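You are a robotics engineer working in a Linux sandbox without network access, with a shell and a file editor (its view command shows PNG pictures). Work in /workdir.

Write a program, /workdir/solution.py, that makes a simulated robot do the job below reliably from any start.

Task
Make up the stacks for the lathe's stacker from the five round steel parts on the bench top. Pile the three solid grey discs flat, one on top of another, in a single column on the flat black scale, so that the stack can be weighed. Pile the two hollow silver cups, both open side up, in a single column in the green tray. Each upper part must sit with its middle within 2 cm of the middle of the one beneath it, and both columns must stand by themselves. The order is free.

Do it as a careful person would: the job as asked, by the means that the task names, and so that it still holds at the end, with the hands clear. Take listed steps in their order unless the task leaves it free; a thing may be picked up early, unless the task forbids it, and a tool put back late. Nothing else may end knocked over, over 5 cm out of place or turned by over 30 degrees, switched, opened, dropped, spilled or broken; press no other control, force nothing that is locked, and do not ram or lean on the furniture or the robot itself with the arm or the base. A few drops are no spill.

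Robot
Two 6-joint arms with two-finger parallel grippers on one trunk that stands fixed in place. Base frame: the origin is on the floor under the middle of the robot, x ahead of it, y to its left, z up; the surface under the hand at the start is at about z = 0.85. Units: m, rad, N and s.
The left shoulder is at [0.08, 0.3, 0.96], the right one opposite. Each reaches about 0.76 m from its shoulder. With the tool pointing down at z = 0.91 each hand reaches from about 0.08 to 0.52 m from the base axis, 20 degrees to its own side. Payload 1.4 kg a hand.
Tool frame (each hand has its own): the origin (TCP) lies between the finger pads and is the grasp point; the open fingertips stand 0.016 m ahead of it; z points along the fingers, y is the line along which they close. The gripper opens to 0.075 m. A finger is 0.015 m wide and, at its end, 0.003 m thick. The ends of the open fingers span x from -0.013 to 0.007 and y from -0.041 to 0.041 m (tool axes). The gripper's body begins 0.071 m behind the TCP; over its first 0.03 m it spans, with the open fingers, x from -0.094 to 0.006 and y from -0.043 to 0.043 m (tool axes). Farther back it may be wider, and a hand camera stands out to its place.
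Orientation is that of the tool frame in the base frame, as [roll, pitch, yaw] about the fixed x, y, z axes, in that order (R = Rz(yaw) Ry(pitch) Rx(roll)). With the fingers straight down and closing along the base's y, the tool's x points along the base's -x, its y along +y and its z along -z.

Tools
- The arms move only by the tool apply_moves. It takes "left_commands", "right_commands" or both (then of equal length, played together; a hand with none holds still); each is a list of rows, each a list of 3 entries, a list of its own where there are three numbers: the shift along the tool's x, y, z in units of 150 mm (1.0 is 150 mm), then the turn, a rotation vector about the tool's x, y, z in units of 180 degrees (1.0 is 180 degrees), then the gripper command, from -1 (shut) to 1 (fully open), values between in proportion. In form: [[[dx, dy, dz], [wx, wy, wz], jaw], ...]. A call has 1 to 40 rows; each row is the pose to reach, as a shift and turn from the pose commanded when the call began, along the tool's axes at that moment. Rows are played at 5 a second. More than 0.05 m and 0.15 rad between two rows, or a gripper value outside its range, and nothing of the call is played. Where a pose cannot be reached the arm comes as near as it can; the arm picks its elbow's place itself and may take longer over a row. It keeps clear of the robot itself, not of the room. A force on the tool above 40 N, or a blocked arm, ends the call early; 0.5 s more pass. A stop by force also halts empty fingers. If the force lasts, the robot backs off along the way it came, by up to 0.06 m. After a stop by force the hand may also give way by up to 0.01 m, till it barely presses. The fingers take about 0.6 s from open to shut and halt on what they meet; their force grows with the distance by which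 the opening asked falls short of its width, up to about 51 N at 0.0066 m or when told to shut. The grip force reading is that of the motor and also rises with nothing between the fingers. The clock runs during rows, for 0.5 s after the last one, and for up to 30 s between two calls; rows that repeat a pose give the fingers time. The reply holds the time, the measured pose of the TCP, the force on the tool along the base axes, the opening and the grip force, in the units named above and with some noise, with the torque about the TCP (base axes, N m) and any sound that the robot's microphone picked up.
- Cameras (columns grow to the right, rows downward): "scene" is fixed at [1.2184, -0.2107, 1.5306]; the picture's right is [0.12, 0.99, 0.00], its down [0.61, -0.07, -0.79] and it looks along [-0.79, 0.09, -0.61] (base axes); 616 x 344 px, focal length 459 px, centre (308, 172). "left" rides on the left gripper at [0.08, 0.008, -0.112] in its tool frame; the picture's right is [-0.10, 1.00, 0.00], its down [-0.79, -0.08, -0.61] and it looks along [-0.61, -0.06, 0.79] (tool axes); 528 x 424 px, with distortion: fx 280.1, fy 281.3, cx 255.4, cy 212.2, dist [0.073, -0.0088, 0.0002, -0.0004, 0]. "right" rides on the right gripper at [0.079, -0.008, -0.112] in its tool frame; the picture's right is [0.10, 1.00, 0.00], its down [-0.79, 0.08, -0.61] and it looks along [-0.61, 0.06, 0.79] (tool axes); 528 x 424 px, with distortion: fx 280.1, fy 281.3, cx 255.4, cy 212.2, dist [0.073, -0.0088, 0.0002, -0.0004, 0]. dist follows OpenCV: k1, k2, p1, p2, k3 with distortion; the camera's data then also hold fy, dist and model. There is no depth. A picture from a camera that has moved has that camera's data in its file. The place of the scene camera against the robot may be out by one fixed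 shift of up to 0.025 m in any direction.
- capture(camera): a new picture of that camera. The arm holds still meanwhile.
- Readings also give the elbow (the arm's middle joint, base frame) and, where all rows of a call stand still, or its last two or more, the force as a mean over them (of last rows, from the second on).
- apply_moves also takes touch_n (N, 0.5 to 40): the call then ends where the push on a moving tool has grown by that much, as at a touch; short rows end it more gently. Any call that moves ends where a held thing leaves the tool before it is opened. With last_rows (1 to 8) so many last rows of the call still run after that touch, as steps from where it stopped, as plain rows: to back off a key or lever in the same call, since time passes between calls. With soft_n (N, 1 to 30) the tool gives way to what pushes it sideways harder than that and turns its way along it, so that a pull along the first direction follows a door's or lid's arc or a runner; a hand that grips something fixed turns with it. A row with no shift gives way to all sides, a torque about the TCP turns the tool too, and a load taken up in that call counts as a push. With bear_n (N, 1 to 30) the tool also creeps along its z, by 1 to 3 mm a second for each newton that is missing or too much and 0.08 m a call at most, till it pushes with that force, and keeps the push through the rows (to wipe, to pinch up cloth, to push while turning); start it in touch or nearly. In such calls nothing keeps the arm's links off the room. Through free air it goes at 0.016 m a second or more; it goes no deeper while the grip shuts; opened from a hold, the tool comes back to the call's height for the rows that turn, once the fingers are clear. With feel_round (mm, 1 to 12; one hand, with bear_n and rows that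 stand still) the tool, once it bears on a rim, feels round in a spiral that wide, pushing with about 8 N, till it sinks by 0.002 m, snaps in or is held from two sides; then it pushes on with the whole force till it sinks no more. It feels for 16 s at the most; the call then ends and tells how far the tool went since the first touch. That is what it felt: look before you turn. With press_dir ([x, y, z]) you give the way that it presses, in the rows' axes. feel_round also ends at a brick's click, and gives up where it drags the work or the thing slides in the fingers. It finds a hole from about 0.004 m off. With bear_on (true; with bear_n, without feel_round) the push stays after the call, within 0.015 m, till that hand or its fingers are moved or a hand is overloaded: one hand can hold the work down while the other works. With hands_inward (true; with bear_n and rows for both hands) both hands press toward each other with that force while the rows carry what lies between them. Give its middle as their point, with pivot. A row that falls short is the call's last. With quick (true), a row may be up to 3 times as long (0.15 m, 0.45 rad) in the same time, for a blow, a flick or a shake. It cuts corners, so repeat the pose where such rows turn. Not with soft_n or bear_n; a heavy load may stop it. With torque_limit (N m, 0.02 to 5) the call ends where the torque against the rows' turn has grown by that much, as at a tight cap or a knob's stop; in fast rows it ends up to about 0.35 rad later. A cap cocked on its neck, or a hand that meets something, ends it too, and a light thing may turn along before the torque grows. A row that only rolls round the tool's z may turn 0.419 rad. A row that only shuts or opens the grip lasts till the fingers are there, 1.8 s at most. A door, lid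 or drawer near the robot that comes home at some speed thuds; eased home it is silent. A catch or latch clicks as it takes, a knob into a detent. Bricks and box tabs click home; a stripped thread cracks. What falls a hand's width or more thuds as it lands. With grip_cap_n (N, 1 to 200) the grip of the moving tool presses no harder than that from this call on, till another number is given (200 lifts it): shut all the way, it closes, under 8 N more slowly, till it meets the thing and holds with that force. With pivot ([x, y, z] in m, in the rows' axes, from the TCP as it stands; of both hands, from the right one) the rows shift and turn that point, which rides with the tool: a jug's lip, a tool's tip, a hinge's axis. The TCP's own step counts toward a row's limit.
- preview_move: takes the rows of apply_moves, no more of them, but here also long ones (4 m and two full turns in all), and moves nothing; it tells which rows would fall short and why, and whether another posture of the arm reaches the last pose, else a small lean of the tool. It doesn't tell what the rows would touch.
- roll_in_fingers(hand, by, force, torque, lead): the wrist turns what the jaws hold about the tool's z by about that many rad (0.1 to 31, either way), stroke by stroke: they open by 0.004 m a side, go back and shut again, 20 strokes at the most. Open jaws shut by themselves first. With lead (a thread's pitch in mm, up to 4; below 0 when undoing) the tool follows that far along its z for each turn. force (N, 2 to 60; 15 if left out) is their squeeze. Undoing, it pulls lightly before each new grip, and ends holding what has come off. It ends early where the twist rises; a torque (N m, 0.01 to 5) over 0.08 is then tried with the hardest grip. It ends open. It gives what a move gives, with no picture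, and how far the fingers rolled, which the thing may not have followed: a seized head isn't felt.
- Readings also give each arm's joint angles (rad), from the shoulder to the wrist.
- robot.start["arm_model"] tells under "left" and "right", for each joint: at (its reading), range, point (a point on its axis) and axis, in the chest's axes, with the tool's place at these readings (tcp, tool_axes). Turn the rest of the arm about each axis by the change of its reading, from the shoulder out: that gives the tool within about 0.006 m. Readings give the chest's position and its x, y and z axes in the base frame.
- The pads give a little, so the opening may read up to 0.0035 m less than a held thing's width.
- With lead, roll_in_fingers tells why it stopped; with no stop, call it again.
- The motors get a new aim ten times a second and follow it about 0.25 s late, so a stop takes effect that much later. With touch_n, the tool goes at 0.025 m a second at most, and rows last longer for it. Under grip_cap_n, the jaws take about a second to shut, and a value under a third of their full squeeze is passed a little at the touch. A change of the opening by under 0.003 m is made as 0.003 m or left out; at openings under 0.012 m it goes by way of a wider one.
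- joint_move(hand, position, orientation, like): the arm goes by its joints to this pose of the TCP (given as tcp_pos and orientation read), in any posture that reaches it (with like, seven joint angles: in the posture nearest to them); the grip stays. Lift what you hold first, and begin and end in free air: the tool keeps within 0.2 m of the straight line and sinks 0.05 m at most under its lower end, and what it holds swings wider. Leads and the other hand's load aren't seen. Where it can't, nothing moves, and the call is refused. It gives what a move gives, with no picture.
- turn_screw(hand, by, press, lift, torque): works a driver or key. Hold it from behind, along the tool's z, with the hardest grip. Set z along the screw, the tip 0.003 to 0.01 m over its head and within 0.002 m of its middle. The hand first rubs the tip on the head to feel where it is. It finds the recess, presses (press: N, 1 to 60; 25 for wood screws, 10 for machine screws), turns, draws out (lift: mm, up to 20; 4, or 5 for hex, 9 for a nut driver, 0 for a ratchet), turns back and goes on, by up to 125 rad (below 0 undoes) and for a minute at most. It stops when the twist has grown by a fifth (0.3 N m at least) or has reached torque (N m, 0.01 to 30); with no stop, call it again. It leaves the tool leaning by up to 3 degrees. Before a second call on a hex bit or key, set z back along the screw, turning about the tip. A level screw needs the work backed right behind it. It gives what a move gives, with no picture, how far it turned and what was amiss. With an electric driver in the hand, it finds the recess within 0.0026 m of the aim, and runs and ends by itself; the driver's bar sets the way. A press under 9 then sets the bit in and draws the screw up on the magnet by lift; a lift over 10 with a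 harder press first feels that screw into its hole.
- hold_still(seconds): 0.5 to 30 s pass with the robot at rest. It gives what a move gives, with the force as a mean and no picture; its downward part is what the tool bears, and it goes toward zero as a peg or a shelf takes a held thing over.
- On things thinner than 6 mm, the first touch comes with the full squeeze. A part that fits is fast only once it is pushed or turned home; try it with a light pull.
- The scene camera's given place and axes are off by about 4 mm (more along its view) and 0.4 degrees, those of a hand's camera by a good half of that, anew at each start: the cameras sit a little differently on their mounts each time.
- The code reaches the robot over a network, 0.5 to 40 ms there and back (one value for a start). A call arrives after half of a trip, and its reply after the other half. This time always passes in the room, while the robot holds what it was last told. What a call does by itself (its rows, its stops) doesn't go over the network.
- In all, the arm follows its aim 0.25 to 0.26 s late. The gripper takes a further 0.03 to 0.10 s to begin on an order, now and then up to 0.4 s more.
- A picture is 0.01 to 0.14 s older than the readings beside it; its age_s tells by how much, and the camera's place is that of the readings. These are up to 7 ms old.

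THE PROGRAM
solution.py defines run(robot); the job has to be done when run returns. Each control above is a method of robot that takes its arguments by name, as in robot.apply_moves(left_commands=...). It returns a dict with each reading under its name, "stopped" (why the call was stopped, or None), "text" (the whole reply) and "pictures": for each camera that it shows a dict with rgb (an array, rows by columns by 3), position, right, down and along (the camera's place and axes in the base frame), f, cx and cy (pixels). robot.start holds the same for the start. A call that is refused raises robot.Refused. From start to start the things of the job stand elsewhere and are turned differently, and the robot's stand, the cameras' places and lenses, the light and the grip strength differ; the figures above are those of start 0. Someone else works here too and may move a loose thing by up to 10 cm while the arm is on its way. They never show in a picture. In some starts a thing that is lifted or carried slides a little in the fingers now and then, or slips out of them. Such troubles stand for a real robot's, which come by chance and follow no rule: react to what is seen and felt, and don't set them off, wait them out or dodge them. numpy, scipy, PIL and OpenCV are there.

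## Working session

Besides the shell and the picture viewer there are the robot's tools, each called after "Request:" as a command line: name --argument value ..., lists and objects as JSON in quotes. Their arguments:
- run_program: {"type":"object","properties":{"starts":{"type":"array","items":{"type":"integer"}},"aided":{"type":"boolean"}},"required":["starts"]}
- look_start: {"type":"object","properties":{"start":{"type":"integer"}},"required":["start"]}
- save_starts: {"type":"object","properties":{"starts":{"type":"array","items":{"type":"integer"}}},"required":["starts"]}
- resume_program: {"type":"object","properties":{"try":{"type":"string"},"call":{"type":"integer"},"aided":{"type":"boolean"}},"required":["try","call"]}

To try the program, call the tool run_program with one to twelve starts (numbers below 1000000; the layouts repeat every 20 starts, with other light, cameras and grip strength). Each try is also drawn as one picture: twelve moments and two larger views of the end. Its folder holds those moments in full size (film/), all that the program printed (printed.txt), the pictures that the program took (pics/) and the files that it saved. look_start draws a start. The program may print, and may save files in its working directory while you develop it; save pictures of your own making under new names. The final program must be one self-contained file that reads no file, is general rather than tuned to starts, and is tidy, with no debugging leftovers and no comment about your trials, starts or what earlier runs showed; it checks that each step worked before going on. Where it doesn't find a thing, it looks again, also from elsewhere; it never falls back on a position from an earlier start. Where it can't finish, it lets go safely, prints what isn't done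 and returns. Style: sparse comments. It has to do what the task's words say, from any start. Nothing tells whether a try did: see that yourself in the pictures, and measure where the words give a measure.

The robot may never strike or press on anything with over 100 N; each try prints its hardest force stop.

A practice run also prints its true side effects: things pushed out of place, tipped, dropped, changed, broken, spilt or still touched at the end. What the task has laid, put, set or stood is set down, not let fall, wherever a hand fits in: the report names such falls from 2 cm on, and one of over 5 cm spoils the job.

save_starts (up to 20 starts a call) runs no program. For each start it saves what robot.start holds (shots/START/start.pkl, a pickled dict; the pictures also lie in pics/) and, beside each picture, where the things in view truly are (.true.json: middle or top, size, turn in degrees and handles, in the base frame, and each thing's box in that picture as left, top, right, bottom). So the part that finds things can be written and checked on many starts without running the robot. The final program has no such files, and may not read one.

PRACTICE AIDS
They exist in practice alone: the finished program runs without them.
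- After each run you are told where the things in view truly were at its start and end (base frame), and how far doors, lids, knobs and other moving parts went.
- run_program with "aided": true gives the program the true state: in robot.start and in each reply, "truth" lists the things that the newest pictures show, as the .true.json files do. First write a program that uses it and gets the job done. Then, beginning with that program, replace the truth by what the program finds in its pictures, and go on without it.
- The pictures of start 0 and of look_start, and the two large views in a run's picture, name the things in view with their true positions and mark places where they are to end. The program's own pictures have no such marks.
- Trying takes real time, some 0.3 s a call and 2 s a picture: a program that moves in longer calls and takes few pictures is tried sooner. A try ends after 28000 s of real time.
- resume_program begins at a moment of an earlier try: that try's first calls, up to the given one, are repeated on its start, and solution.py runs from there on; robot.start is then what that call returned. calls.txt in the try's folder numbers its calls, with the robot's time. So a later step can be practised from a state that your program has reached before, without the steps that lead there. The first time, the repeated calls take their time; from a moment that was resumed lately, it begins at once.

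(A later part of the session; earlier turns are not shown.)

```bash
cd /workdir && cat solution.py | sed -n 1,560p
```

```text
"""Stacks the two cups in the green tray and the three discs on the scale."""
from contextlib import suppress
from dataclasses import dataclass, replace

import cv2
import numpy as np
from scipy.spatial.transform import Rotation

UP = np.array([0.0, 0.0, 1.0])
JOINTS = [0, 1, 3, 4, 5, 6]
FRICTION = np.array([0.004, 0.012, 0.009, 0.008, 0.005, 0.005])
SOFTNESS = np.array([0.0, 1 / 80, 1 / 80, 1 / 12, 1 / 12, 1 / 12])


class Trouble(Exception):
    pass


def unit(v):
    return v / np.linalg.norm(v, axis=-1, keepdims=True)


def flat(v):
    return v * [1, 1, 0]


def apart(a, b):
    return np.linalg.norm(flat(a - b), axis=-1)


def turn(v):
    return Rotation.from_rotvec(v).as_matrix()


def turn_of(R):
    return Rotation.from_matrix(R).as_rotvec()


def hand_axes(heading, tilt):
    """Fingers closing level, pointing down but for a tilt toward the heading."""
    c, s, C, S = np.cos(heading), np.sin(heading), np.cos(tilt), np.sin(tilt)
    return np.array([[-C * c, -C * s, -S], [-s, c, 0], [S * c, S * s, -C]]).T


class Arm:
    """Steers one soft arm by its joints, ahead of friction and sag.

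    p and R are the tool's pose as read, put right by the offset and twist that the hand camera has shown.
    """

    def __init__(self, robot, name):
        self.robot, self.name = robot, name
        model, chest = robot.start["arm_model"][name], np.array(robot.start["chest position"])
        self.at = np.array(model["at"])[JOINTS]
        self.points = np.array(model["point"])[JOINTS] + chest
        self.axes = unit(np.array(model["axis"])[JOINTS])
        self.limits = np.array(model["range"])[JOINTS].T
        self.tcp = np.array(model["tcp"]) + chest
        self.tool = turn(turn_of(np.array(model["tool_axes"]).T))
        self.offset, self.twist = np.zeros(3), np.eye(3)
        self.jaw, self.load, self.bias, self.friction = 1.0, 0.0, np.zeros(6), FRICTION
        self.read(robot.start)
        self.command = self.q.copy()

    @property
    def p(self):
        return self.read_p + self.offset

    @property
    def R(self):
        return self.read_R @ self.twist

    def read(self, reply):
        self.read_p = np.array(reply[self.name + "_tcp_pos"])
        self.read_R = Rotation.from_euler("xyz", reply[self.name + "_orientation"]).as_matrix()
        self.opening = reply[self.name + "_opening"]
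        self.q = self.ik(self.read_p, self.read_R, np.array(reply[self.name + "_joint angles"])[JOINTS])[0]

    def call(self, control, **arguments):
        try:
            reply = control(**arguments)
        except self.robot.Refused as refusal:
            raise Trouble(str(refusal))
        self.read(reply)
        return reply["stopped"]

    def fk(self, q):
        R, t, axes, points = np.eye(3), np.zeros(3), [], []
        for Q, axis, point in zip(turn(self.axes * (q - self.at)[:, None]), self.axes, self.points):
            axes.append(R @ axis)
            points.append(R @ point + t)
            t, R = t + R @ (point - Q @ point), R @ Q
        p = R @ self.tcp + t
        return p, R @ self.tool, np.vstack([np.cross(axes, p - np.array(points)).T, np.array(axes).T])

    def ik(self, p, R, q):
        q = np.array(q, float)
        weight = np.array([1, 1, 1, 0.1, 0.1, 0.1])
        for _ in range(20):
            at, axes, J = self.fk(q)
            e, J = np.r_[p - at, turn_of(R @ axes.T)] * weight, J * weight[:, None]
            if np.abs(e).max() < 1e-5:
                break
            step = np.linalg.solve(J.T @ J + 1e-6 * np.eye(6), J.T @ e)
            q += step * min(1.0, 0.4 / np.abs(step).max())
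            q[2] = max(q[2], 0.3)
        return q, np.abs(e).max() < 1e-3

    def bearing(self, p):
        return np.arctan2(*(p - self.points[0])[1::-1])

    def covers(self, p):
        return apart(p, self.points[0]) < 0.76 and abs(self.bearing(p)) < 1.1

    def strain(self, p, R):
        """Zero for an easy pose; grows toward a straight elbow, the joints' limits and a load held far out."""
        q, reached = self.ik(p - self.offset, R @ self.twist.T, [0.0, 0.5, 1.2, 0.9, 1.57, 0.0])
        room = np.minimum(q - self.limits[0], self.limits[1] - q).min()
        if not reached or room < 0.02:
            return np.inf
        moment = self.load * apart(p, self.points[1])
        excess = np.array([(0.85 - q[2]) / 0.1, (0.15 - room) / 0.05, (moment - 3.2) / 0.1])
        return np.sum(np.maximum(excess, 0) ** 2)

    def sag(self, q, load):
        return -load * SOFTNESS * self.fk(q)[2][2]

    def play(self, commands):
        path = [self.command]
        for q in commands:
            (p, R, _), (at, axes, _) = self.fk(path[-1]), self.fk(q)
            pieces = int(max(np.linalg.norm(at - p) / 0.04, np.linalg.norm(turn_of(R.T @ axes)) / 0.12)) + 1
            path += list(np.linspace(path[-1], q, pieces + 1)[1:])
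        for first in range(1, len(path), 40):
            p, R, _ = self.fk(self.command)
            rows = [[(R.T @ (at - p) / 0.15).tolist(), (turn_of(R.T @ axes) / np.pi).tolist(), self.jaw]
                    for at, axes, _ in map(self.fk, path[first:first + 40])]
            stopped = self.call(self.robot.apply_moves, **{self.name + "_commands": rows})
            self.command = path[first + len(rows) - 1]
            if stopped:
                self.load = self.load if self.holds() else 0.0
                self.command = self.q - self.sag(self.q, self.load)
                self.jump(*self.fk(self.command)[:2])
                raise Trouble(stopped)

    def spin_to(self, p, R):
        """The turn that leads to a pose, the way round that the wrist can go."""
        spin = turn_of(R @ self.R.T)
        roll = self.ik(p - self.offset, R @ self.twist.T, self.q)[0][5]
        return spin - 2 * np.pi * unit(spin) if abs(roll) > np.pi and np.linalg.norm(spin) > 2 else spin

    def move(self, p, R, step=0.025, load=None, learn=True):
        """Goes straight to a pose while the weight borne changes to load. Learn only in free air."""
        load = self.load if load is None else load
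        shift, spin = p - self.p, self.spin_to(p, R)
        goal, reached = self.ik(self.read_p + shift, turn(spin) @ self.read_R, self.q)
        if not reached or goal[2] < min(0.45, self.q[2] - 0.02):
            raise Trouble("a pose is out of reach")
        angle = max(np.linalg.norm(spin), np.abs(goal - self.q).max())
        n = 2 + int(1.4 * max(np.linalg.norm(shift) / step, angle / 0.09, abs(load - self.load) / 1.3))
        q, commands = self.q, []
        lead = self.command - q + self.sag(q, self.load) + self.bias
        for t in np.sin(np.arange(1, n + 1) / n * np.pi / 2) ** 2:
            new = self.ik(self.read_p + t * shift, turn(t * spin) @ self.read_R, q)[0]
            way = np.clip((new - q) / 0.001, -1, 1)
            lead += np.abs(way) * (np.sign(way) * self.friction - lead)
            q = new
            command = q + lead - self.bias - self.sag(q, self.load + t * (load - self.load))
            commands.append(np.clip(command, self.limits[0] + 0.02, self.limits[1] - 0.02))
        before, self.load = self.q, load
        self.play(commands + commands[-1:])
        if learn and self.q[2] > 0.65:
            lag = self.q - self.command - self.sag(self.q, load) - self.bias
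            sliding = (np.abs(self.q - before) > 0.004) & (lead * np.sign(way) > 0.9 * self.friction)
            error = np.where(sliding, lag + lead, lag - np.clip(lag, -self.friction, self.friction))
            self.bias = np.clip(self.bias + 0.6 * error, -0.06, 0.06)
            friction = self.friction - 0.2 * sliding * np.sign(way) * error
            self.friction = np.clip(friction, 0.3 * FRICTION, 1.5 * FRICTION)

    def near(self, p, R, tolerance):
        """Whether the tool is at this pose, above all along the line on which the fingers close."""
        error = np.abs((p - self.p) @ R)
        return error[1] < tolerance and error.max() < 1.6 * tolerance and np.linalg.norm(turn_of(R.T @ self.R)) < 0.12

    def settle(self, p, R):
        bias = self.bias
        for _ in range(3):
            self.move(p, R, 0.015)
            if self.p[2] > p[2] + 0.02:
                self.bias = bias
                raise Trouble("something is in the hand's way")
            if np.abs(p - self.p).max() < 0.0025:
                break

    def jump(self, p, R):
        """Goes by joint_move, which also makes the commanded pose known again."""
        angles = Rotation.from_matrix(R).as_euler("xyz")
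        q = self.ik(p, R, self.q)[0]
        self.call(self.robot.joint_move, hand=self.name, position=p.tolist(), orientation=angles.tolist(),
                  like=np.insert(q, 2, 0.0).tolist())
        self.command, self.bias = q, np.zeros(6)

    def grip(self, jaw):
        self.jaw = jaw
        self.play([self.command] * 6)

    def holds(self):
        return self.jaw < 0 and self.opening > 0.02


BENCH = 0.85
RADIUS = 0.03
HEIGHT = {"disc": 0.028, "cup": 0.027, "cup bottom": 0.027}
OTHER_FACE = {"disc": "disc", "cup": "cup bottom", "cup bottom": "cup"}
# Edges of a part: radius, depth below its top, and the arc that shows (degrees from the side facing the eye).
ARCS = {
    "disc": [(0.0298, 0.0012, -90, 90), (0.0286, 0.0, -80, 80), (0.0292, 0.0002, 80, 280), (0.0298, 0.0272, -90, 90)],
    "cup": [(0.0300, 0.0012, -90, 90), (0.0300, 0.0012, 80, 280), (0.0288, 0.0, -70, 70), (0.0256, 0.0, -70, 70),
            (0.0246, 0.0008, 55, 305), (0.0300, 0.0135, -70, 70), (0.0300, 0.0163, -80, 80),
            (0.0298, 0.0262, -90, 90), (0.0245, 0.0200, 130, 230)],
    "cup bottom": [(0.0298, 0.0012, -90, 90), (0.0286, 0.0, -80, 80), (0.0292, 0.0002, 80, 280),
                   (0.0300, 0.0107, -70, 70), (0.0300, 0.0135, -80, 80), (0.0298, 0.0262, -90, 90)],
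}
ATTITUDES = [turn(2 * np.pi * i / n * UP) @ turn([0, lean, 0]) @ UP
             for lean, n in ((0, 1), (0.42, 6), (0.92, 8), (1.5, 10)) for i in range(n)]
FAIR_MATCH = {"cup": 0.32, "disc": 0.4, "tray": 0.22, "scale": 0.35}
BOX = np.array([0.11, 0.085])
BOX_TOP = {"scale": 0.018, "tray": 0.055}
BOX_FLOOR = {"scale": 0.018, "tray": 0.004}


@dataclass(eq=False)
class Part:
    kind: str
    top: np.ndarray
    axis: np.ndarray
    score: float = 0.0

    @property
    def middle(self):
        return self.top - self.axis * HEIGHT[self.kind] / 2

    @property
    def lean(self):
        return np.arccos(np.clip(self.axis[2], -1, 1))

    @property
    def lowest(self):
        return self.middle[2] - HEIGHT[self.kind] / 2 * abs(self.axis[2]) - RADIUS * np.sin(self.lean)

    def moved(self, p, R):
        return Part(self.kind, p + R @ self.top, R @ self.axis, self.score)

    def reversed(self):
        return Part(OTHER_FACE[self.kind], 2 * self.middle - self.top, -self.axis, self.score)


@dataclass
class Box:
    kind: str
    foot: np.ndarray
    yaw: float
    score: float = 0.0

    def outside(self, points):
        """Signed distance from the outline, seen from above."""
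        excess = np.abs(((points - self.foot) @ turn(self.yaw * UP))[..., :2]) - BOX
        return np.linalg.norm(np.maximum(excess, 0), axis=-1) + np.minimum(excess.max(-1), 0)


def sample(image, uv):
    pixels = uv.reshape(-1, 2).astype(np.float32)
    pad = -len(pixels) % 1024
    grid = np.vstack([pixels, np.zeros((pad, 2), np.float32)]).reshape(-1, 1024, 2)
    out = cv2.remap(image, grid, None, cv2.INTER_LINEAR)
    return out.reshape(len(pixels) + pad, -1)[:len(pixels)].reshape(uv.shape[:-1] + image.shape[2:])


class View:
    """A picture with its camera, which is turned by twist about pivot and then shifted."""

    def __init__(self, picture, shift=np.zeros(3), pivot=np.zeros(3), twist=np.eye(3)):
        self.rgb = picture["rgb"].astype(np.float32)
        self.eye = shift + pivot + twist @ (np.array(picture["position"]) - pivot)
        self.axes = twist @ turn(turn_of(np.array([picture["right"], picture["down"], picture["along"]]).T))
        self.focal = np.array([picture["f"], picture.get("fy", picture["f"])])
        self.centre = np.array([picture["cx"], picture["cy"]])
        self.dist = np.array(picture.get("dist", np.zeros(5)), float)
        self.clear = np.ones(self.rgb.shape[:2], np.float32)
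        red, green, blue = np.moveaxis(cv2.GaussianBlur(self.rgb, (0, 0), 0.7), 2, 0)
        self.green = np.clip(((green - np.maximum(red, blue)) / (green + 10) - 0.06) / 0.14, 0, 1)
        self.off_tray = 1 - cv2.erode(self.green, np.ones((7, 7), np.uint8))
        self.fields = {}

    def project(self, points):
        local = (points - self.eye) @ self.axes
        xy = local[..., :2] / np.maximum(local[..., 2:], 0.01)
        r2 = np.minimum((xy * xy).sum(-1, keepdims=True), 2.0)
        return xy * (1 + r2 * (self.dist[0] + r2 * self.dist[1])) * self.focal + self.centre

    def hide(self, points):
        hull = cv2.convexHull(self.project(points).round().astype(np.int32))
        cv2.fillConvexPoly(self.clear, hull, 0)
        cv2.polylines(self.clear, [hull], True, 0, 7)
        self.fields = {}

    def edges(self, kind, blur=None):
        """Edge direction as a double-angle vector: raw, or blurred and of length near 1 on a clear edge."""
        source = "green" if kind == "tray" else "rgb"
        if source not in self.fields:
            image = 80 * self.green if kind == "tray" else cv2.GaussianBlur(self.rgb, (0, 0), 0.7)
            gx, gy = (np.atleast_3d(cv2.Scharr(image, -1, *d)) / 32 for d in ((1, 0), (0, 1)))
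            xx, yy, xy = (gx * gx).mean(2), (gy * gy).mean(2), (gx * gy).mean(2)
            noise = 4 * np.percentile(xx + yy, 35) + (100 if kind == "tray" else 4)
            self.fields[source] = np.dstack([xx - yy, 2 * xy]) * (self.clear / noise)[..., None]
        raw = self.fields[source]
        if blur is None:
            return raw
        if (source, blur) not in self.fields:
            power = np.linalg.norm(raw, axis=2)
            shading = 1 + 4 * cv2.erode(power, np.ones((7, 7), np.uint8))
            field = raw / (np.sqrt(power + shading) * (np.sqrt(power) + np.sqrt(shading)))[..., None]
            self.fields[source, blur] = cv2.GaussianBlur(field, (0, 0), blur) if blur else field
        return self.fields[source, blur]

    def trace(self, points, tangents):
        uv = self.project(points)
        along = unit(self.project(points + 1e-3 * tangents) - uv + 1e-9)
        return uv, along[..., ::-1] * [1, -1]

    def match(self, kind, outline, blur=0.0):
        """How well edges bear the outline out. What is blanked, or may be behind the tray's wall, counts less."""
        uv, normal = self.trace(*outline)
        seen = sample(self.clear * self.off_tray if "cup" in kind else self.clear, uv)
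        return (strength(self.edges(kind, blur), uv, normal) * seen).mean(-1) / (0.3 + 0.7 * seen.mean(-1))

    def fit(self, kind, shape, spread, widths=(3, 3, 2, 2, 1.5, 1, 1, 1)):
        """Pulls the outline shape(x) onto the picture's edges; x starts at zero, with this prior spread."""
        x, spread = np.zeros(len(spread)), np.array(spread)
        for width in widths:
            uv, normal = self.trace(*shape(x))
            J = np.stack([((self.project(shape(x + 0.01 * d)[0]) - uv) * normal).sum(-1) * 100
                          for d in np.diag(spread)], -1)
            t = np.linspace(-2.5, 2.5, 21) * width
            raw = strength(self.edges(kind), uv[:, None] + t[:, None] * normal[:, None], normal[:, None])
            pull = np.maximum(raw, 0) * np.exp(-0.5 * (t / width) ** 2) + 1e-6
            miss = (pull * t).sum(1) / pull.sum(1)
            weight = pull.max(1) / (pull.max(1) + 2) / (1 + (miss / width) ** 2) / (0.5 + width) ** 2
            x += 1.4 * spread * np.linalg.solve(J.T @ (J * weight[:, None]) + np.eye(len(x)),
                                                J.T @ (weight * miss) - x / spread)
        return x, float(self.match(kind, shape(x)))


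def strength(field, uv, normal):
    value = sample(field, uv)
    return (value[..., 0] * (normal[..., 0] ** 2 - normal[..., 1] ** 2)
            + value[..., 1] * 2 * normal[..., 0] * normal[..., 1])


def part_outline(kind, tops, axis, eye, n):
    """Points and tangents along the edges that parts with these top middles show to the eye."""
    away = eye - tops
    away = away - (away @ axis)[..., None] * axis
    u = unit(away)[..., None, :]
    v = np.cross(axis, u)
    limb = np.arccos(np.minimum(RADIUS / np.linalg.norm(away, axis=-1), 0.9))[..., None, None]
    points, tangents = [], []
    for radius, depth, first, last in ARCS[kind]:
        quarter = limb if first < 0 and depth > 0.002 else np.full_like(limb, np.pi / 2)
        angle = np.linspace(first, last, n * (last - first) // 180)[:, None] / 90 * quarter
        points.append(radius * (np.cos(angle) * u + np.sin(angle) * v) - depth * axis)
        tangents.append(np.cos(angle) * v - np.sin(angle) * u)
    depth = np.linspace(0.004, 0.023, n // 3)[:, None]
    for side in (-1, 1):
        points.append(RADIUS * (np.cos(limb) * u + side * np.sin(limb) * v) - depth * axis)
        tangents.append(np.broadcast_to(axis, points[-1].shape))
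    return tops[..., None, :] + np.concatenate(points, -2), np.concatenate(tangents, -2)


def box_outline(kind, feet, yaw, eye, n):
    points, tangents = [], []
    for side in range(4):
        out, along, _ = turn((yaw + side * np.pi / 2) * UP).T
        facing = (eye - feet) @ out > BOX[side % 2]
        middle = feet + BOX[side % 2] * out + np.where(facing, 0.002, BOX_TOP[kind])[..., None] * UP
        points.append(middle[..., None, :] + np.linspace(-0.8, 0.8, n)[:, None] * BOX[1 - side % 2] * along)
        tangents.append(np.broadcast_to(along, points[-1].shape))
    return np.concatenate(points, -2), np.concatenate(tangents, -2)


def lattice(centre, reach, steps):
    lines = [np.linspace(-r, r, 2 * round(r / s) + 1) * (round(r / s) > 0) for r, s in zip(reach, steps)]
    return centre + np.stack(np.meshgrid(*lines), -1).reshape(-1, 3)


def peaks(points, scores, gap, count):
    scores = scores.copy()
    for _ in range(count):
        best = scores.argmax()
        yield best
        scores[np.linalg.norm(points - points[best], axis=1) < gap] = -1


def find_parts(view, kind, top, reach, axis=UP, lean=0.03, count=4):
    """Parts whose top lies within reach (x, y, z) of top, best first."""
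    distance = np.linalg.norm(top - view.eye)
    pixel = distance / view.focal[0]
    step = max(0.0015, 2.2 * pixel, np.sqrt(reach[0] * reach[1]) / 70)
    tops = lattice(top, reach, (step, step, 0.05 * distance))
    blur = round(0.55 * step / pixel, 1) if pixel < 0.0015 else 0.8
    scores = np.concatenate([view.match(kind, part_outline(kind, some, axis, view.eye, 8), blur)
                             for some in np.array_split(tops, len(tops) // 4000 + 1)])
    u = unit(np.cross(axis, [0.6, 0.8, 0.01]))
    tips = np.array([u, np.cross(axis, u)])
    found = []
    for guess in tops[list(peaks(tops, scores, max(0.008, 7 * step), count))]:
        x, score = view.fit(kind, lambda x: part_outline(kind, guess + x[:3], turn(x[3:] @ tips) @ axis, view.eye, 24),
                            [0.02, 0.02, min(0.01, reach[2]), lean, lean])
        part = Part(kind, guess + x[:3], turn(x[3:] @ tips) @ axis, score)
        # Seen edge-on, an outline matches any straight edge.
        edge_on = part.axis @ unit(view.eye - part.top) < min(0.25, axis @ unit(view.eye - top) - 0.15)
        if np.all(np.abs(part.top - top) < np.add(reach, 0.01)) and not edge_on:
            found.append(part)
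    return distinct(found)


def distinct(parts):
    kept = []
    for part in sorted(parts, key=lambda part: -part.score):
        if all(np.linalg.norm(part.middle - other.middle) > 0.05 for other in kept):
            kept.append(part)
    return kept


def refind(view, part, reach, lean=0.03, count=6):
    """The best match near the part, by whichever face the view shows."""
    if part.axis @ (view.eye - part.middle) < 0:
        seen = refind(view, part.reversed(), reach, lean, count)
        return seen and seen.reversed()
    return next(iter(find_parts(view, part.kind, part.top, np.ones(3) * reach, part.axis, lean, count)), None)


def spot(view, part, reach, lean=0.03):
    seen = refind(view, part, reach, lean)
    return seen if seen and seen.score > FAIR_MATCH[part.kind] else None


def hollowness(view, part):
    angle = np.linspace(0, 2 * np.pi, 16, endpoint=False)[:, None]
    u = unit(np.cross(part.axis, [0.6, 0.8, 0.01]))
    ring = np.cos(angle) * u + np.sin(angle) * np.cross(part.axis, u)
    grey = sample(view.rgb, view.project(part.top + np.vstack([r * ring for r in (0.008, 0.014, 0.02)]))).mean(-1)
    return grey.std() / (grey.mean() + 1)


def identify(view, part):
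    """The part as the kind that it proves to be: a cup has a hollow in one face and a groove all round."""
    fits = [refind(view, replace(part, kind=kind), 0.025, 0.06) or replace(part, kind=kind) for kind in ARCS]
    outlines = [part_outline(fit.kind, fit.top, fit.axis, view.eye, 24) for fit in fits]
    plain, hollow, grooved = (view.match("cup", outline) for outline in outlines)
    if hollow > 0.73 * max(plain, grooved) and hollowness(view, fits[0]) > 0.08:
        return replace(part, kind="cup")
    return replace(part, kind="cup bottom").reversed() if grooved > 0.83 * plain else replace(part, kind="disc")


def evidence(view, part):
    """How well the view bears the part out. Square-on or edge-on, its arcs merge and match too easily."""
    seen = refind(view, part, 0.015, 0.01, 3)
    if not seen:
        return 0.0
    slant = np.arccos(min(abs(seen.axis @ unit(view.eye - seen.middle)), 1))
    return seen.score * (0.6 + 0.4 * np.sin(2 * slant))


def find_fallen(views, face, point):
    """Parts in any attitude around point that show in all the views, each with the view that shows it best."""
    found = {}
    for index, view in enumerate(views):
        for axis in (axis for axis in ATTITUDES if axis @ unit(view.eye - point) > 0.15):
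            top = flat(point) + (BENCH + 0.012 - Part(face, np.zeros(3), axis).lowest) * UP
            for part in find_parts(view, face, top, (0.12, 0.12, 0.02), axis, 0.2):
                if part.score > 0.35 and part.axis @ unit(view.eye - part.middle) > 0.25:
                    scores = [evidence(other, part) for other in views]
                    propped = min(abs(np.sin(2 * part.lean)), 0.6)
                    aloft = max(abs(part.lowest - BENCH - 0.007) - 0.015, 0)
                    part.score = np.mean(scores) - propped / 6 - 3 * aloft
                    if part.score > 0.35 and scores[index] > max(scores) - 0.03:
                        found[part] = view
    kept = []
    for part in distinct(found):
        sight = unit(part.middle - found[part].eye)
        if all(np.linalg.norm(np.cross(sight, other.middle - part.middle)) > 0.04 for other in kept):
            kept.append(part)
    return [(found[part], part) for part in kept]


def find_box(view, kind, foot, reach, yaws, trust=0.0):
    """The best match, less trust for each metre that it lies from foot."""
    pixel = np.linalg.norm(foot - view.eye) / view.focal[0]
    step = max(0.004, 4 * pixel)
    feet = lattice(foot, (*reach[:2], 0), (step, step, 1))
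    blur = round(0.7 * step / pixel, 1)
    scores = np.array([view.match(kind, box_outline(kind, feet, yaw, view.eye, 6), blur) for yaw in yaws])
    found = []
    for best in peaks(feet, scores.max(0), 0.03, 10):
        guess, yaw = feet[best], yaws[scores[:, best].argmax()]
        x, score = view.fit(kind, lambda x: box_outline(kind, guess + x[:3], yaw + x[3], view.eye, 24),
                            [0.02, 0.02, reach[2], 0.1], (5, 5, 4, 3, 2, 2, 1.5, 1))
        box = Box(kind, guess + x[:3], yaw + x[3], score)
        face = lattice(np.zeros(3), (0.08, 0.06, 0), (0.02, 0.02, 1)) @ turn(box.yaw * UP).T
        uv = view.project(box.foot + face + BOX_TOP[kind] * UP)
        seen = sample(view.clear, uv) > 0.5
        if seen.sum() > 8:
            colour, green = sample(view.rgb, uv[seen]), sample(view.green, uv[seen]).mean()
            drab = np.median(np.ptp(colour, axis=1) / (colour.max(1) + 20)) < 0.3
            if green > 0.4 if kind == "tray" else drab and green < 0.2:
                found.append(box)
    return max(found, key=lambda box: box.score - trust * apart(box.foot, foot), default=None)


COUNT = {"cup": 2, "disc": 3}
WEIGHT = {"cup": 2.8, "disc": 6.1}
HAND = {"cup": "right", "disc": "left"}
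BOX_OF = {"cup": "tray", "disc": "scale"}
SURE_MATCH = {"cup": 0.4, "disc": 0.46}
SWEEP = {"cup": [(0.45, -0.05), (0.66, -0.08), (0.68, -0.26), (0.45, -0.24), (0.45, -0.44), (0.66, -0.46), (0.5, 0.12)],
         "disc": [(0.45, 0.22), (0.66, 0.2), (0.68, 0.38), (0.45, 0.42), (0.45, 0.02), (0.64, 0.02), (0.45, -0.15)]}
# Outer edges of the open hand and its camera, in tool axes.
HAND_EDGES = [[(0.007, 0.041, 0.016), (0.005, 0.047, -0.015), (0.0, 0.066, -0.071)],
              [(-0.013, 0.041, 0.016), (-0.025, 0.047, -0.015), (-0.094, 0.066, -0.071)],
              [(0.0, 0.02, -0.075), (0.03, 0.005, -0.115), (0.095, 0.015, -0.107)]]
HAND_POINTS = np.vstack([np.linspace(a, b, 8) * [1, side, 1] for side in (-1, 1)
                         for edge in HAND_EDGES for a, b in zip(edge, edge[1:])])
CAMERA = np.array([0.08, 0.0, -0.112])
GRIP_DEPTH = 0.003
TILTS = (0.0, 1.02)


def grip_point(part):
    upper = part.reversed() if part.lean > 2.1 else part
    return upper.top - GRIP_DEPTH * upper.axis


def level_tilt(grip):
    """The tilt of the hand at which the held part is level, and the nearest that the hand can take."""
    tilt = np.arctan2(-grip.axis[0], -grip.axis[2])
    return tilt, np.clip(tilt, *TILTS)


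class Job:
    def __init__(self, robot):
        self.robot = robot
        self.arms = {name: Arm(robot, name) for name in ("left", "right")}
        self.columns = {kind: [] for kind in COUNT}
        self.boxes, self.loose, self.shift = {}, [], np.zeros(3)
        self.held, self.next_part = None, None
        self.searches_left = {kind: 16 for kind in COUNT}
        # Places: to look at next, where a part may have tumbled, where a grasp failed, where a part was taken from.
        self.hints, self.mishaps, self.failures, self.vacant = [], [], [], []
```

```bash
cd /workdir && cat solution.py | sed -n 560,1087p
```

```text
    @property
    def stacked(self):
        return [part for column in self.columns.values() for part in column]

    # Seeing

    def picture(self, arm):
        picture = self.robot.capture(camera=arm.name)["pictures"][arm.name]
        return View(picture, arm.offset, arm.read_p, arm.R @ arm.read_R.T)

    def floor(self, point):
        levels = [BENCH + BOX_FLOOR[box.kind] for box in self.boxes.values() if box.outside(point) < 0]
        levels += [part.top[2] for part in self.stacked if apart(part.top, point) < RADIUS]
        return max(levels, default=BENCH)

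    def survey(self):
        """Maps the bench with the scene camera."""
        for arm in self.arms.values():
            self.park(arm)
        view = View(self.robot.capture(camera="scene")["pictures"]["scene"], self.shift)
        self.map_boxes(view)
        self.map_parts(view)

    def map_boxes(self, view):
        for kind, side in (("scale", 0.2), ("tray", -0.2)):
            known = self.boxes.get(kind)
            foot, reach = (known.foot[:2], (0.15, 0.15)) if known else ((0.56, side), (0.24, 0.38))
            box = find_box(view, kind, np.r_[foot, BENCH], (*reach, 0.002), np.radians(np.arange(0, 180, 6)), trust=0.3)
            if box and box.score > 0.42:
                self.boxes[kind] = box

    def map_parts(self, view):
        stacked = [part.top for part in self.stacked]
        middle = np.array([0.56, 0.0, BENCH + HEIGHT["disc"]])
        self.loose = []
        for part in find_parts(view, "disc", middle, (0.24, 0.58, 0.002), lean=0.01, count=16):
            ray = (part.top - view.eye) / (part.top - view.eye)[2]
            if part.score > 0.35 and all(apart(top, part.top + ray * (top - part.top)[2]) > 0.055 for top in stacked):
                part.kind = "cup" if hollowness(view, part) > 0.08 else "disc"
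                part.top += ray * (self.floor(part.top) - BENCH)
                if all(abs(box.outside(part.top)) > 0.022 for box in self.boxes.values()):
                    self.loose.append(part)
        best = self.loose[:sum(COUNT.values()) - len(stacked)]
        if len(best) + len(stacked) == sum(COUNT.values()):
            for rank, part in enumerate(sorted(best, key=lambda part: -hollowness(view, part))):
                part.kind = "cup" if rank + len(self.columns["cup"]) < COUNT["cup"] else "disc"

    def rebase(self, by):
        """Shifts all that the scene camera gave, to agree with a hand camera."""
        self.shift = self.shift + flat(by)
        for part in self.loose:
            part.top = part.top + flat(by)
        for box in self.boxes.values():
            box.foot = box.foot + flat(by)

    def calibrate(self, arm, view, part):
        """A part that lies flat shows how far the hand's readings are off. Gives the part as it then stands."""
        twist, before, first = np.cross(part.axis @ arm.R, arm.read_R[2]), arm.R, not arm.offset.any()
        if part.lean > 0.19 or np.linalg.norm(twist) > 0.17:
            return part
        arm.twist = turn(twist if first else (twist + turn_of(arm.twist)) / 2)
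        eye, top = arm.p + (np.array([view.eye, part.top]) - arm.p) @ before @ arm.R.T
        short = self.floor(top) + HEIGHT[part.kind] - top[2]
        if np.linalg.norm(top - arm.p) > 0.09:
            # From afar, the distance is less sure than the height of the hand.
            top += (top - eye) / (top - eye)[2] * (short if short > -0.012 else 0)
        elif abs(arm.offset[2] + short) < 0.03 and (first or abs(short) < 0.022):
            arm.offset, top = arm.offset + short * UP, top + short * UP
        return Part(part.kind, top, UP, part.score)

    def look_at(self, arm, point, swing=0.0):
        heading = arm.bearing(point) + swing
        ahead = np.array([np.cos(heading), np.sin(heading), 0])
        point = np.r_[point[:2], max(point[2], BENCH + HEIGHT["cup"])]
        poses = [(point + 0.12 * UP - back * ahead, hand_axes(heading, tilt))
                 for back in (0.08, 0.13, 0.2) for tilt in np.radians([14, 22, 30, 38])]
        p, R = next((pose for pose in poses if arm.strain(*pose) < 1), poses[5])
        p = self.reachable(arm, p + self.overlook(p, R, point) * UP, R)
        if abs(swing) > 0.15 and arm.strain(p, R) > 5:
            return self.look_at(arm, point, swing / 2)
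        arm.move(p, R, 0.035)
        return self.picture(arm)

    def to_fetch(self, arm, part):
        stacked = any(apart(part.middle, column[-1].top) < 0.04 and part.middle[2] < column[-1].top[2]
                      for column in self.columns.values() if column)
        failures = sum(apart(part.middle, place) < 0.02 for place in self.failures)
        return not stacked and arm.covers(part.top) and failures < 4

    def wanted(self, arm, kind, point, sightings):
        """Of these (view, part) pairs, the loose parts of this kind, nearest first."""
        only_discs = kind == "disc" and len(self.columns["cup"]) == COUNT["cup"]
        parts = [part if only_discs else identify(view, part) for view, part in sightings if self.to_fetch(arm, part)]
        return sorted((part for part in parts if part.kind == kind), key=lambda part: apart(part.middle, point))

    def loose_near(self, arm, kind, point, thorough=False):
        """The nearest loose part of this kind. A thorough search, from three sides, also finds it fallen over."""
        view = self.look_at(arm, point)
        matches = find_parts(view, kind, point, (0.11, 0.11, 0.03), UP, 0.06, 10)
        parts = self.wanted(arm, kind, point, [(view, part) for part in matches if part.score > SURE_MATCH[kind]])
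        part = next((part for part in parts if part.lean < 1), None)
        if part and (not thorough or apart(part.top, point) < 0.05 and part.lean < 0.19):
            return self.calibrate(arm, view, part)
        if thorough and self.searches_left[kind]:
            self.searches_left[kind] -= 1
            views = [view] + [self.look_at(arm, point, swing) for swing in (0.8, -0.8)]
            return next(iter(self.wanted(arm, kind, point, find_fallen(views, OTHER_FACE[kind], point))), part)
        return part

    def places_to_look(self, arm, kind):
        """Each with whether to search it thoroughly."""
        while self.hints:
            yield self.hints.pop(0)
        self.survey()
        box = self.boxes.get(BOX_OF[kind])
        yield from ((part.top, True) for part in self.loose if box and box.outside(part.top) < 0 and part.score > 0.45)
        likely = [part for part in self.loose if part.kind == kind][:COUNT[kind] - len(self.columns[kind])]
        mapped = sorted(self.loose, key=lambda part: (part not in likely, apart(part.top, arm.points[0])))
        places = [part.top for part in mapped] + [part.top + HEIGHT[kind] * UP for part in self.columns[kind][-1:]]
        places += [np.array([x, y, BENCH + HEIGHT[kind]]) for x, y in SWEEP[kind]]
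        yield from ((place, False) for place in places)
        yield from ((place, True) for place in self.mishaps[:-3:-1] + places if self.searches_left[kind])

    def find_loose(self, arm, kind):
        part, self.next_part = self.next_part, None
        if part and part.kind == kind:
            self.look_at(arm, part.top)
            return part
        for place, thorough in self.places_to_look(arm, kind):
            part = arm.covers(place) and self.loose_near(arm, kind, place, thorough)
            if part and apart(part.middle, place) > 0.05:
                part = self.loose_near(arm, kind, grip_point(part), thorough)
            if part:
                return part
        return None

    def find_container(self, arm, kind):
        """Looks for the scale or tray with the hand camera, where the scene camera did not show it."""
        for x, y in SWEEP[kind]:
            point = np.array([x, y, BENCH])
            box = find_box(self.look_at(arm, point + 0.1 * UP), BOX_OF[kind], point, (0.13, 0.13, 0.01),
                           np.radians(np.arange(0, 180, 4)))
            if box and box.score > 0.5:
                self.boxes[box.kind] = box
                return
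        raise Trouble(f"the {BOX_OF[kind]} is not to be seen")

    # Planning

    def obstacles(self, points, own):
        """For each thing around, how far the points lie beside it, and its top. The hand works at own."""
        parts = self.loose + [column[-1] for column in self.columns.values() if column]
        for part in parts:
            if apart(part.top, own) > 0.045:
                yield apart(points, part.top) - RADIUS, part.top[2]
        for box in self.boxes.values():
            beside = box.outside(points)
            if box.kind == "tray" and box.outside(own) < 0:
                beside = np.abs(beside - 0.015) - 0.018
            yield beside, BENCH + BOX_TOP[box.kind]

    def clearance(self, p, R):
        points = p + HAND_POINTS @ R.T + 0.008 * (HAND_POINTS[:, 2:] > -0.03) * UP
        gap = points[:, 2].min() - BENCH
        for beside, top in self.obstacles(points, p):
            above = points[:, 2] - top
            outside = np.hypot(np.maximum(beside, 0), np.maximum(above, 0))
            gap = min(gap, (outside + np.minimum(np.maximum(beside, above), 0)).min())
        return gap

    def best_heading(self, arm, p, tilt, axis=UP):
        """The cost and the axes of the best way to hold the hand at p, with this tilt against the axis."""
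        bearing, options = arm.bearing(p), []
        frame = turn(np.arccos(np.clip(axis[2], -1, 1)) * unit(np.cross(UP, axis) + [1e-9, 0, 0]))
        for swing in np.radians(np.arange(-180, 180, 15)):
            R = frame @ hand_axes(bearing + swing, tilt)
            askew = np.arccos(np.clip(R[:, 1] @ hand_axes(bearing, 0)[:, 1], -1, 1))
            if askew < 1.6:
                options.append(((max(0.0, 0.016 - self.clearance(p, R)) / 0.004) ** 2 + (askew / 0.6) ** 2, R))
        best = (np.inf, hand_axes(bearing, tilt))
        for cost, R in sorted(options, key=lambda option: option[0]):
            if cost < best[0]:
                best = min(best, (cost + arm.strain(p + 0.045 * UP, R), R), key=lambda option: option[0])
        return best

    def base(self, kind):
        """The middle of the face on which the next part is to stand."""
        if self.columns[kind]:
            return self.columns[kind][-1].top
        box = self.boxes[BOX_OF[kind]]
        # Far out, the hand would tilt so much that its camera met the tray's rim.
        inward = flat(self.arms[HAND[kind]].points[0] - box.foot)
        inward = unit(inward) * np.clip(np.linalg.norm(inward) - 0.565, 0, 0.025)
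        return flat(box.foot) + inward + (BENCH + BOX_FLOOR[box.kind]) * UP

    def plan(self, arm, part):
        """The hand's axes for the grasp. One tilt against the part has to suit both ends of its way."""
        release = self.base(part.kind) + (HEIGHT[part.kind] - GRIP_DEPTH) * UP
        tilts, regrasp = (np.arange(-178, 180, 4), 8) if part.lean > 0.19 else (np.arange(6, 60, 4), 40)
        options = []
        for tilt in np.radians(tilts):
            cost, R = self.best_heading(arm, grip_point(part), tilt, part.axis)
            cost += min(self.best_heading(arm, release, tilt)[0] if TILTS[0] < tilt < TILTS[1] else np.inf, regrasp)
            options.append((cost + min(((tilt - 0.4) / 0.4) ** 2, 7.5 * abs(tilt)), R))
        cost, R = min(options, key=lambda option: option[0])
        if not np.isfinite(cost):
            raise Trouble(f"a {part.kind} is out of reach")
        return R

    def free_places(self, arm):
        """Clear places on the bench: where parts stood, and level with the scale's front, near the shoulders."""
        places = list(self.vacant)
        if len(self.boxes) == 2:
            x, y, _ = self.boxes["scale"].foot
            row = np.linspace([x - 0.09, y, BENCH], [x - 0.09, self.boxes["tray"].foot[1], BENCH], 14)
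            places += [place for place in row if all(apart(place, other) > 0.09 for other in self.mishaps)]
        return [place for place in places
                if arm.covers(place) and all(beside > 0.06 for beside, _ in self.obstacles(place, np.zeros(3)))]

    def reachable(self, arm, p, R):
        """p, drawn toward the shoulder as far as the arm needs."""
        inward = unit(flat(arm.points[0] - p))
        return next((p + d * inward for d in np.arange(0, 0.18, 0.005) if arm.strain(p + d * inward, R) < 5), p)

    def overlook(self, p, R, top):
        """How much higher the hand has to be for its camera to see a part over the tray's rim."""
        if "tray" not in self.boxes:
            return 0.0
        share, foot = np.linspace(0.05, 1, 60), top - 0.03 * UP
        line = foot + share[:, None] * (p + R @ CAMERA - foot)
        at_rim = np.abs(self.boxes["tray"].outside(line)) < 0.005
        return min(0.05, np.max((BENCH + BOX_TOP["tray"] - line[at_rim, 2]) / share[at_rim], initial=0.0))

    def over(self, arm, part, R):
        """Where the hand has the part in view, with the fingers just above it."""
        p = grip_point(part) + (0.042 + RADIUS * np.sin(part.lean)) * (UP - R[2, 1] * R[:, 1])
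        return self.reachable(arm, p + self.overlook(p, R, grip_point(part)) * UP, R)

    # Acting

    def rise(self, arm, height, learn=True):
        if arm.p[2] < height - 0.005:
            arm.move(self.reachable(arm, flat(arm.p) + height * UP, arm.R), arm.R, 0.012, learn=learn)

    def lift(self, arm, kind):
        """Takes up the weight. Far out, the arm only manages that while it draws in."""
        outward = flat(arm.p - arm.points[1])
        draw = np.clip(np.linalg.norm(outward) - 3.3 / WEIGHT[kind], 0, 0.025)
        arm.move(arm.p + 0.017 * UP - draw * unit(outward), arm.R, 0.006, WEIGHT[kind], learn=False)

    def park(self, arm):
        home = np.array([0.24, 0.32 if arm.name == "left" else -0.32, 1.04])
        if np.linalg.norm(arm.read_p - home) > 0.03:
            self.rise(arm, 0.99)
            arm.move(home, hand_axes(0, 0.25), 0.035, learn=False)
            arm.jump(home, hand_axes(0, 0.25))

    def sight(self, arm, part, reach):
        view = self.picture(arm)
        seen = spot(view, part, reach)
        if not seen or apart(seen.top, part.top) > 1.5 * reach:
            self.hints.append((grip_point(part), part.lean > 0.19))
            raise Trouble(f"the {part.kind} is not where it was")
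        return self.calibrate(arm, view, seen)

    def approach(self, arm, part):
        """Brings the open fingers round the part, steering by the hand camera. Gives the part as last seen."""
        R = self.plan(arm, part)
        for _ in range(5):
            arm.settle(self.over(arm, part, R), R)
            part = self.sight(arm, part, 0.025)
            if arm.strain(grip_point(part) + 0.045 * UP, R) > 9 or abs(R[:, 1] @ part.axis) > 0.1:
                R = self.plan(arm, part)
            if arm.near(self.over(arm, part, R), R, 0.006):
                break
        else:
            raise Trouble(f"the hand does not get over the {part.kind}")
        for _ in range(4):
            arm.move(grip_point(part), R, 0.01, learn=False)
            edge_on = abs(part.axis @ unit(R @ CAMERA)) < 0.25
            if not edge_on and not self.overlook(arm.p, arm.R, grip_point(part)):
                part = self.sight(arm, part, 0.008)
            if arm.near(grip_point(part), R, 0.004):
                return part
        raise Trouble(f"the fingers do not get round the {part.kind}")

    def grasp(self, arm, part):
        mapped = min(self.loose, key=lambda other: apart(other.top, part.top), default=None)
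        if mapped and apart(mapped.top - self.shift, part.top) < 0.04 and part.lean < 0.19:
            self.rebase(part.top - mapped.top)
        self.failures.append(part.middle)
        part = self.approach(arm, part)
        arm.grip(-1.0)
        if abs(arm.opening - 2 * RADIUS) > 0.007:
            arm.grip(1.0)
            self.suspect(part.middle)
            raise Trouble(f"the grip on the {part.kind} is wrong")
        self.failures.pop()
        self.loose = [other for other in self.loose if apart(other.top, part.top) > 0.045]
        if all(box.outside(part.top) > RADIUS for box in self.boxes.values()):
            self.vacant.append(flat(part.top) + BENCH * UP)
        self.held = Part(part.kind, (part.top - arm.p) @ arm.R * [1, 0, 1], unit(part.axis @ arm.R * [1, 0, 1]))

    def carry(self, arm, base, tilt):
        """Brings the held part to just above base, no higher than the things on the way ask. Gives the hand's axes."""
        now, then = self.held.moved(0, arm.R), self.held.moved(0, hand_axes(0, tilt))
        hang = 0.035 * min(abs(now.lean - then.lean), 1) - now.lowest
        R = self.best_heading(arm, base - then.lowest * UP, tilt)[1]
        line = np.linspace(arm.p, base, 12)
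        tops = [top for beside, top in self.obstacles(line, base) if beside.min() < 0.12]
        low = max(tops + [BENCH + 0.02]) + 0.022 + hang
        high = max(low, base[2] + 0.035 + hang)
        goal = flat(base - R @ self.held.middle) + high * UP
        share = 1 - 0.11 / max(apart(goal, arm.p), 0.11)
        self.rise(arm, low if share > 0.3 else high)
        if share > 0.3 and high > low + 0.01:
            between = turn(share * arm.spin_to(goal, R)) @ arm.R
            arm.move(self.reachable(arm, flat(arm.p + share * (goal - arm.p)) + high * UP, between), between)
        arm.move(self.reachable(arm, goal, R), R)
        return R

    def measure_grip(self, arm, view):
        """Finds where the held part sits now, in tool axes, and blanks it out of the view."""
        held = self.held.moved(arm.p, arm.R)
        held = spot(view, held, 0.012, 0.1) or spot(view, held, 0.024, 0.1) or held
        view.hide(part_outline(held.kind, held.top, held.axis, view.eye, 24)[0])
        self.held = held.moved(-arm.p @ arm.R, arm.R.T)
        return held

    def measure_base(self, view, kind):
        column, box = self.columns[kind], self.boxes[BOX_OF[kind]]
        if column:
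            top = spot(view, column[-1], (0.035, 0.035, 0.008)) or spot(view, column[-1], (0.11, 0.11, 0.008))
            if not top:
                raise Trouble(f"the {kind} column is not where it stood")
            column[-1] = Part(kind, top.top, UP)
        else:
            seen = find_box(view, box.kind, flat(box.foot) + BENCH * UP, (0.06, 0.06, 0.006),
                            box.yaw + np.radians([-4, 0, 4]), trust=4.0)
            if not seen or seen.score < FAIR_MATCH[box.kind]:
                raise Trouble(f"the {box.kind} is not where it stood")
            self.rebase(seen.foot - box.foot)
        return self.base(kind)

    def set_down(self, arm, base, R):
        """Lowers the held part until base bears it, and lets go."""
        held = self.held.moved(0, R)
        goal = base - flat(held.middle) - held.lowest * UP
        arm.settle(goal + 0.016 * UP, R)
        arm.move(goal + 0.003 * UP, R, 0.005, learn=False)
        for load in (0.0, -1.3, -2.6, -3.9):
            height = arm.p[2]
            arm.move(arm.p, arm.R, load=load, learn=False)
            if load and height - arm.p[2] < 0.002:
                break
        if abs(arm.p[2] - goal[2]) > 0.016:
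            raise Trouble(f"the {held.kind} does not come to rest at the right height")
        arm.move(arm.p, arm.R, load=0.0, learn=False)
        arm.grip(1.0)
        self.held = None
        self.rise(arm, arm.p[2] + 0.042, learn=False)

    def stack(self, arm, part):
        kind = part.kind
        self.grasp(arm, part)
        self.lift(arm, kind)
        base = self.base(kind)
        for _ in range(3):
            if np.ptp(level_tilt(self.held)) > 0.1:
                raise Trouble(f"the {kind} has to be laid flat first")
            R = self.carry(arm, base, level_tilt(self.held)[1])
            if self.columns[kind]:
                self.rise(arm, arm.p[2] + self.overlook(arm.p, R, base))
            view = self.picture(arm)
            held = self.measure_grip(arm, view)
            base = self.measure_base(view, kind)
            if apart(base, held.middle) < 0.02 and held.lean < 0.06:
                break
        placed = Part(kind, base + HEIGHT[kind] * UP, UP)
        self.hints = [(placed.top, True)]
        self.set_down(arm, base, R)
        self.columns[kind].append(self.confirm(arm, placed))
        self.hints = []

    def confirm(self, arm, placed):
        """The part just set down, as it is seen to stand."""
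        self.rise(arm, arm.p[2] + self.overlook(arm.p, arm.R, placed.top))
        view = self.picture(arm)
        seen = spot(view, placed, (0.035, 0.035, 0.008))
        if seen and seen.score > SURE_MATCH[seen.kind] and apart(seen.top, placed.top) > 0.014:
            self.next_part = seen
            raise Trouble(f"the {placed.kind} sits off the middle")
        seen = self.stands(view, placed) or self.stands(self.look_at(arm, placed.top), placed)
        if not seen:
            raise Trouble(f"the {placed.kind} does not sit as it should")
        return seen

    def stands(self, view, part):
        """The part as the view shows it, if it stands flat in its place."""
        seen = spot(view, part, (0.025, 0.025, 0.012))
        if seen and apart(seen.top, part.top) < 0.013 and abs(seen.top[2] - part.top[2]) < 0.015 and seen.lean < 0.14:
            return Part(part.kind, seen.top, UP)
        return None

    def audit(self, arm, kind):
        """Strikes from the column's record what no longer stands in its place."""
        column = self.columns[kind]
        view = self.look_at(arm, column[-1].top) if column else None
        while column:
            seen = spot(view, column[-1], (0.03, 0.03, 0.035))
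            if seen and seen.top[2] > column[-1].top[2] + 0.016:
                self.hints.append((seen.top, False))
                break
            if self.stands(view, column[-1]):
                break
            self.suspect(column.pop().top)

    def suspect(self, point):
        self.vacant = [place for place in self.vacant if apart(place, point) > 0.09]
        self.mishaps.append(flat(point) + (self.floor(point) + HEIGHT["disc"]) * UP)
        self.hints.append((self.mishaps[-1], True))

    def put_back(self, arm):
        """Sets the held part on the bench: upright if the hand can turn it so far, else on its side, else as it was."""
        places, options = self.free_places(arm) or [flat(arm.p) + self.floor(arm.p) * UP], []
        for tilt in np.radians(np.arange(-54, 59, 4)):
            held = self.held.moved(0, hand_axes(0, tilt))
            quarters = round(2 * held.lean / np.pi)
            cost = (0, 30, 45)[quarters] + ((held.lean - quarters * np.pi / 2) / 0.12) ** 2
            for place in places if cost < 60 else []:
                effort = self.best_heading(arm, place - held.lowest * UP, tilt)[0] + 5 * apart(place, arm.p)
                options.append((cost + effort, place, tilt))
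        _, place, tilt = min(options, key=lambda option: option[0])
        if arm.load < 1:
            self.lift(arm, self.held.kind)
        R = self.carry(arm, place, tilt)
        laid = self.held.moved(0, R)
        self.set_down(arm, place, R)
        self.suspect(place)
        if abs(laid.axis[2]) < 0.35:
            axis = unit(flat(laid.axis))
            self.next_part = Part(laid.kind, place + RADIUS * UP + HEIGHT[laid.kind] / 2 * axis, axis)

    def recover(self, arm, kind):
        """Ends with the hand open, empty and raised; a part still held goes back onto the bench."""
        was_held = self.held
        if was_held and arm.holds():
            with suppress(Trouble):
                self.put_back(arm)
        if self.held:
            self.suspect(arm.p)
        self.let_go(arm)
        if was_held:
            self.audit(arm, kind)

    def let_go(self, arm):
        """What is still held is first lowered, in short steps, until something bears it."""
        height = np.inf
        while arm.holds() and BENCH + 0.01 < arm.p[2] < height - 0.003:
            height = arm.p[2]
            arm.move(arm.p - 0.01 * UP, arm.R, learn=False)
        arm.load, self.held = 0.0, None
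        if arm.jaw < 1:
            arm.grip(1.0)
        self.rise(arm, 0.98)

    def build(self, kind):
        arm, column = self.arms[HAND[kind]], self.columns[kind]
        for _ in range(COUNT[kind] + 8):
            if len(column) == COUNT[kind]:
                break
            try:
                part = self.find_loose(arm, kind)
                if not part:
                    break
                if BOX_OF[kind] in self.boxes:
                    self.stack(arm, part)
                else:
                    self.hints.append((part.top, False))
                    self.find_container(arm, kind)
            except Trouble as trouble:
                print(f"Trying again: {trouble}")
                try:
                    self.recover(arm, kind)
                except Trouble:
                    self.let_go(arm)
        self.hints = []
        self.park(arm)

    def verify(self):
        """Looks at both columns again, and for parts left on the bench."""
        self.survey()
        for kind, column in self.columns.items():
            arm = self.arms[HAND[kind]]
            self.audit(arm, kind)
            left = [part.top for part in self.loose if part.score > 0.42 and arm.covers(part.top)]
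            if len(column) == COUNT[kind] and any(self.loose_near(arm, kind, top) for top in left):
                column.pop()
            self.hints = []
            self.park(arm)

    def work(self):
        for arm in self.arms.values():
            self.rise(arm, 0.975, learn=False)
            self.park(arm)
        for _ in range(3):
            for kind in COUNT:
                self.build(kind)
            self.verify()
            if not self.missing():
                break

    def missing(self):
        return [f"{COUNT[kind] - len(column)} {kind}(s) not stacked on the {BOX_OF[kind]}"
                for kind, column in self.columns.items() if len(column) < COUNT[kind]]


def run(robot):
    job = Job(robot)
    try:
        job.work()
    except Trouble as trouble:
        print(f"Giving up: {trouble}")
        for arm in job.arms.values():
            with suppress(Trouble):
                job.let_go(arm)
    print("Not done: " + "; ".join(job.missing()) if job.missing() else "Both columns stand.")
```

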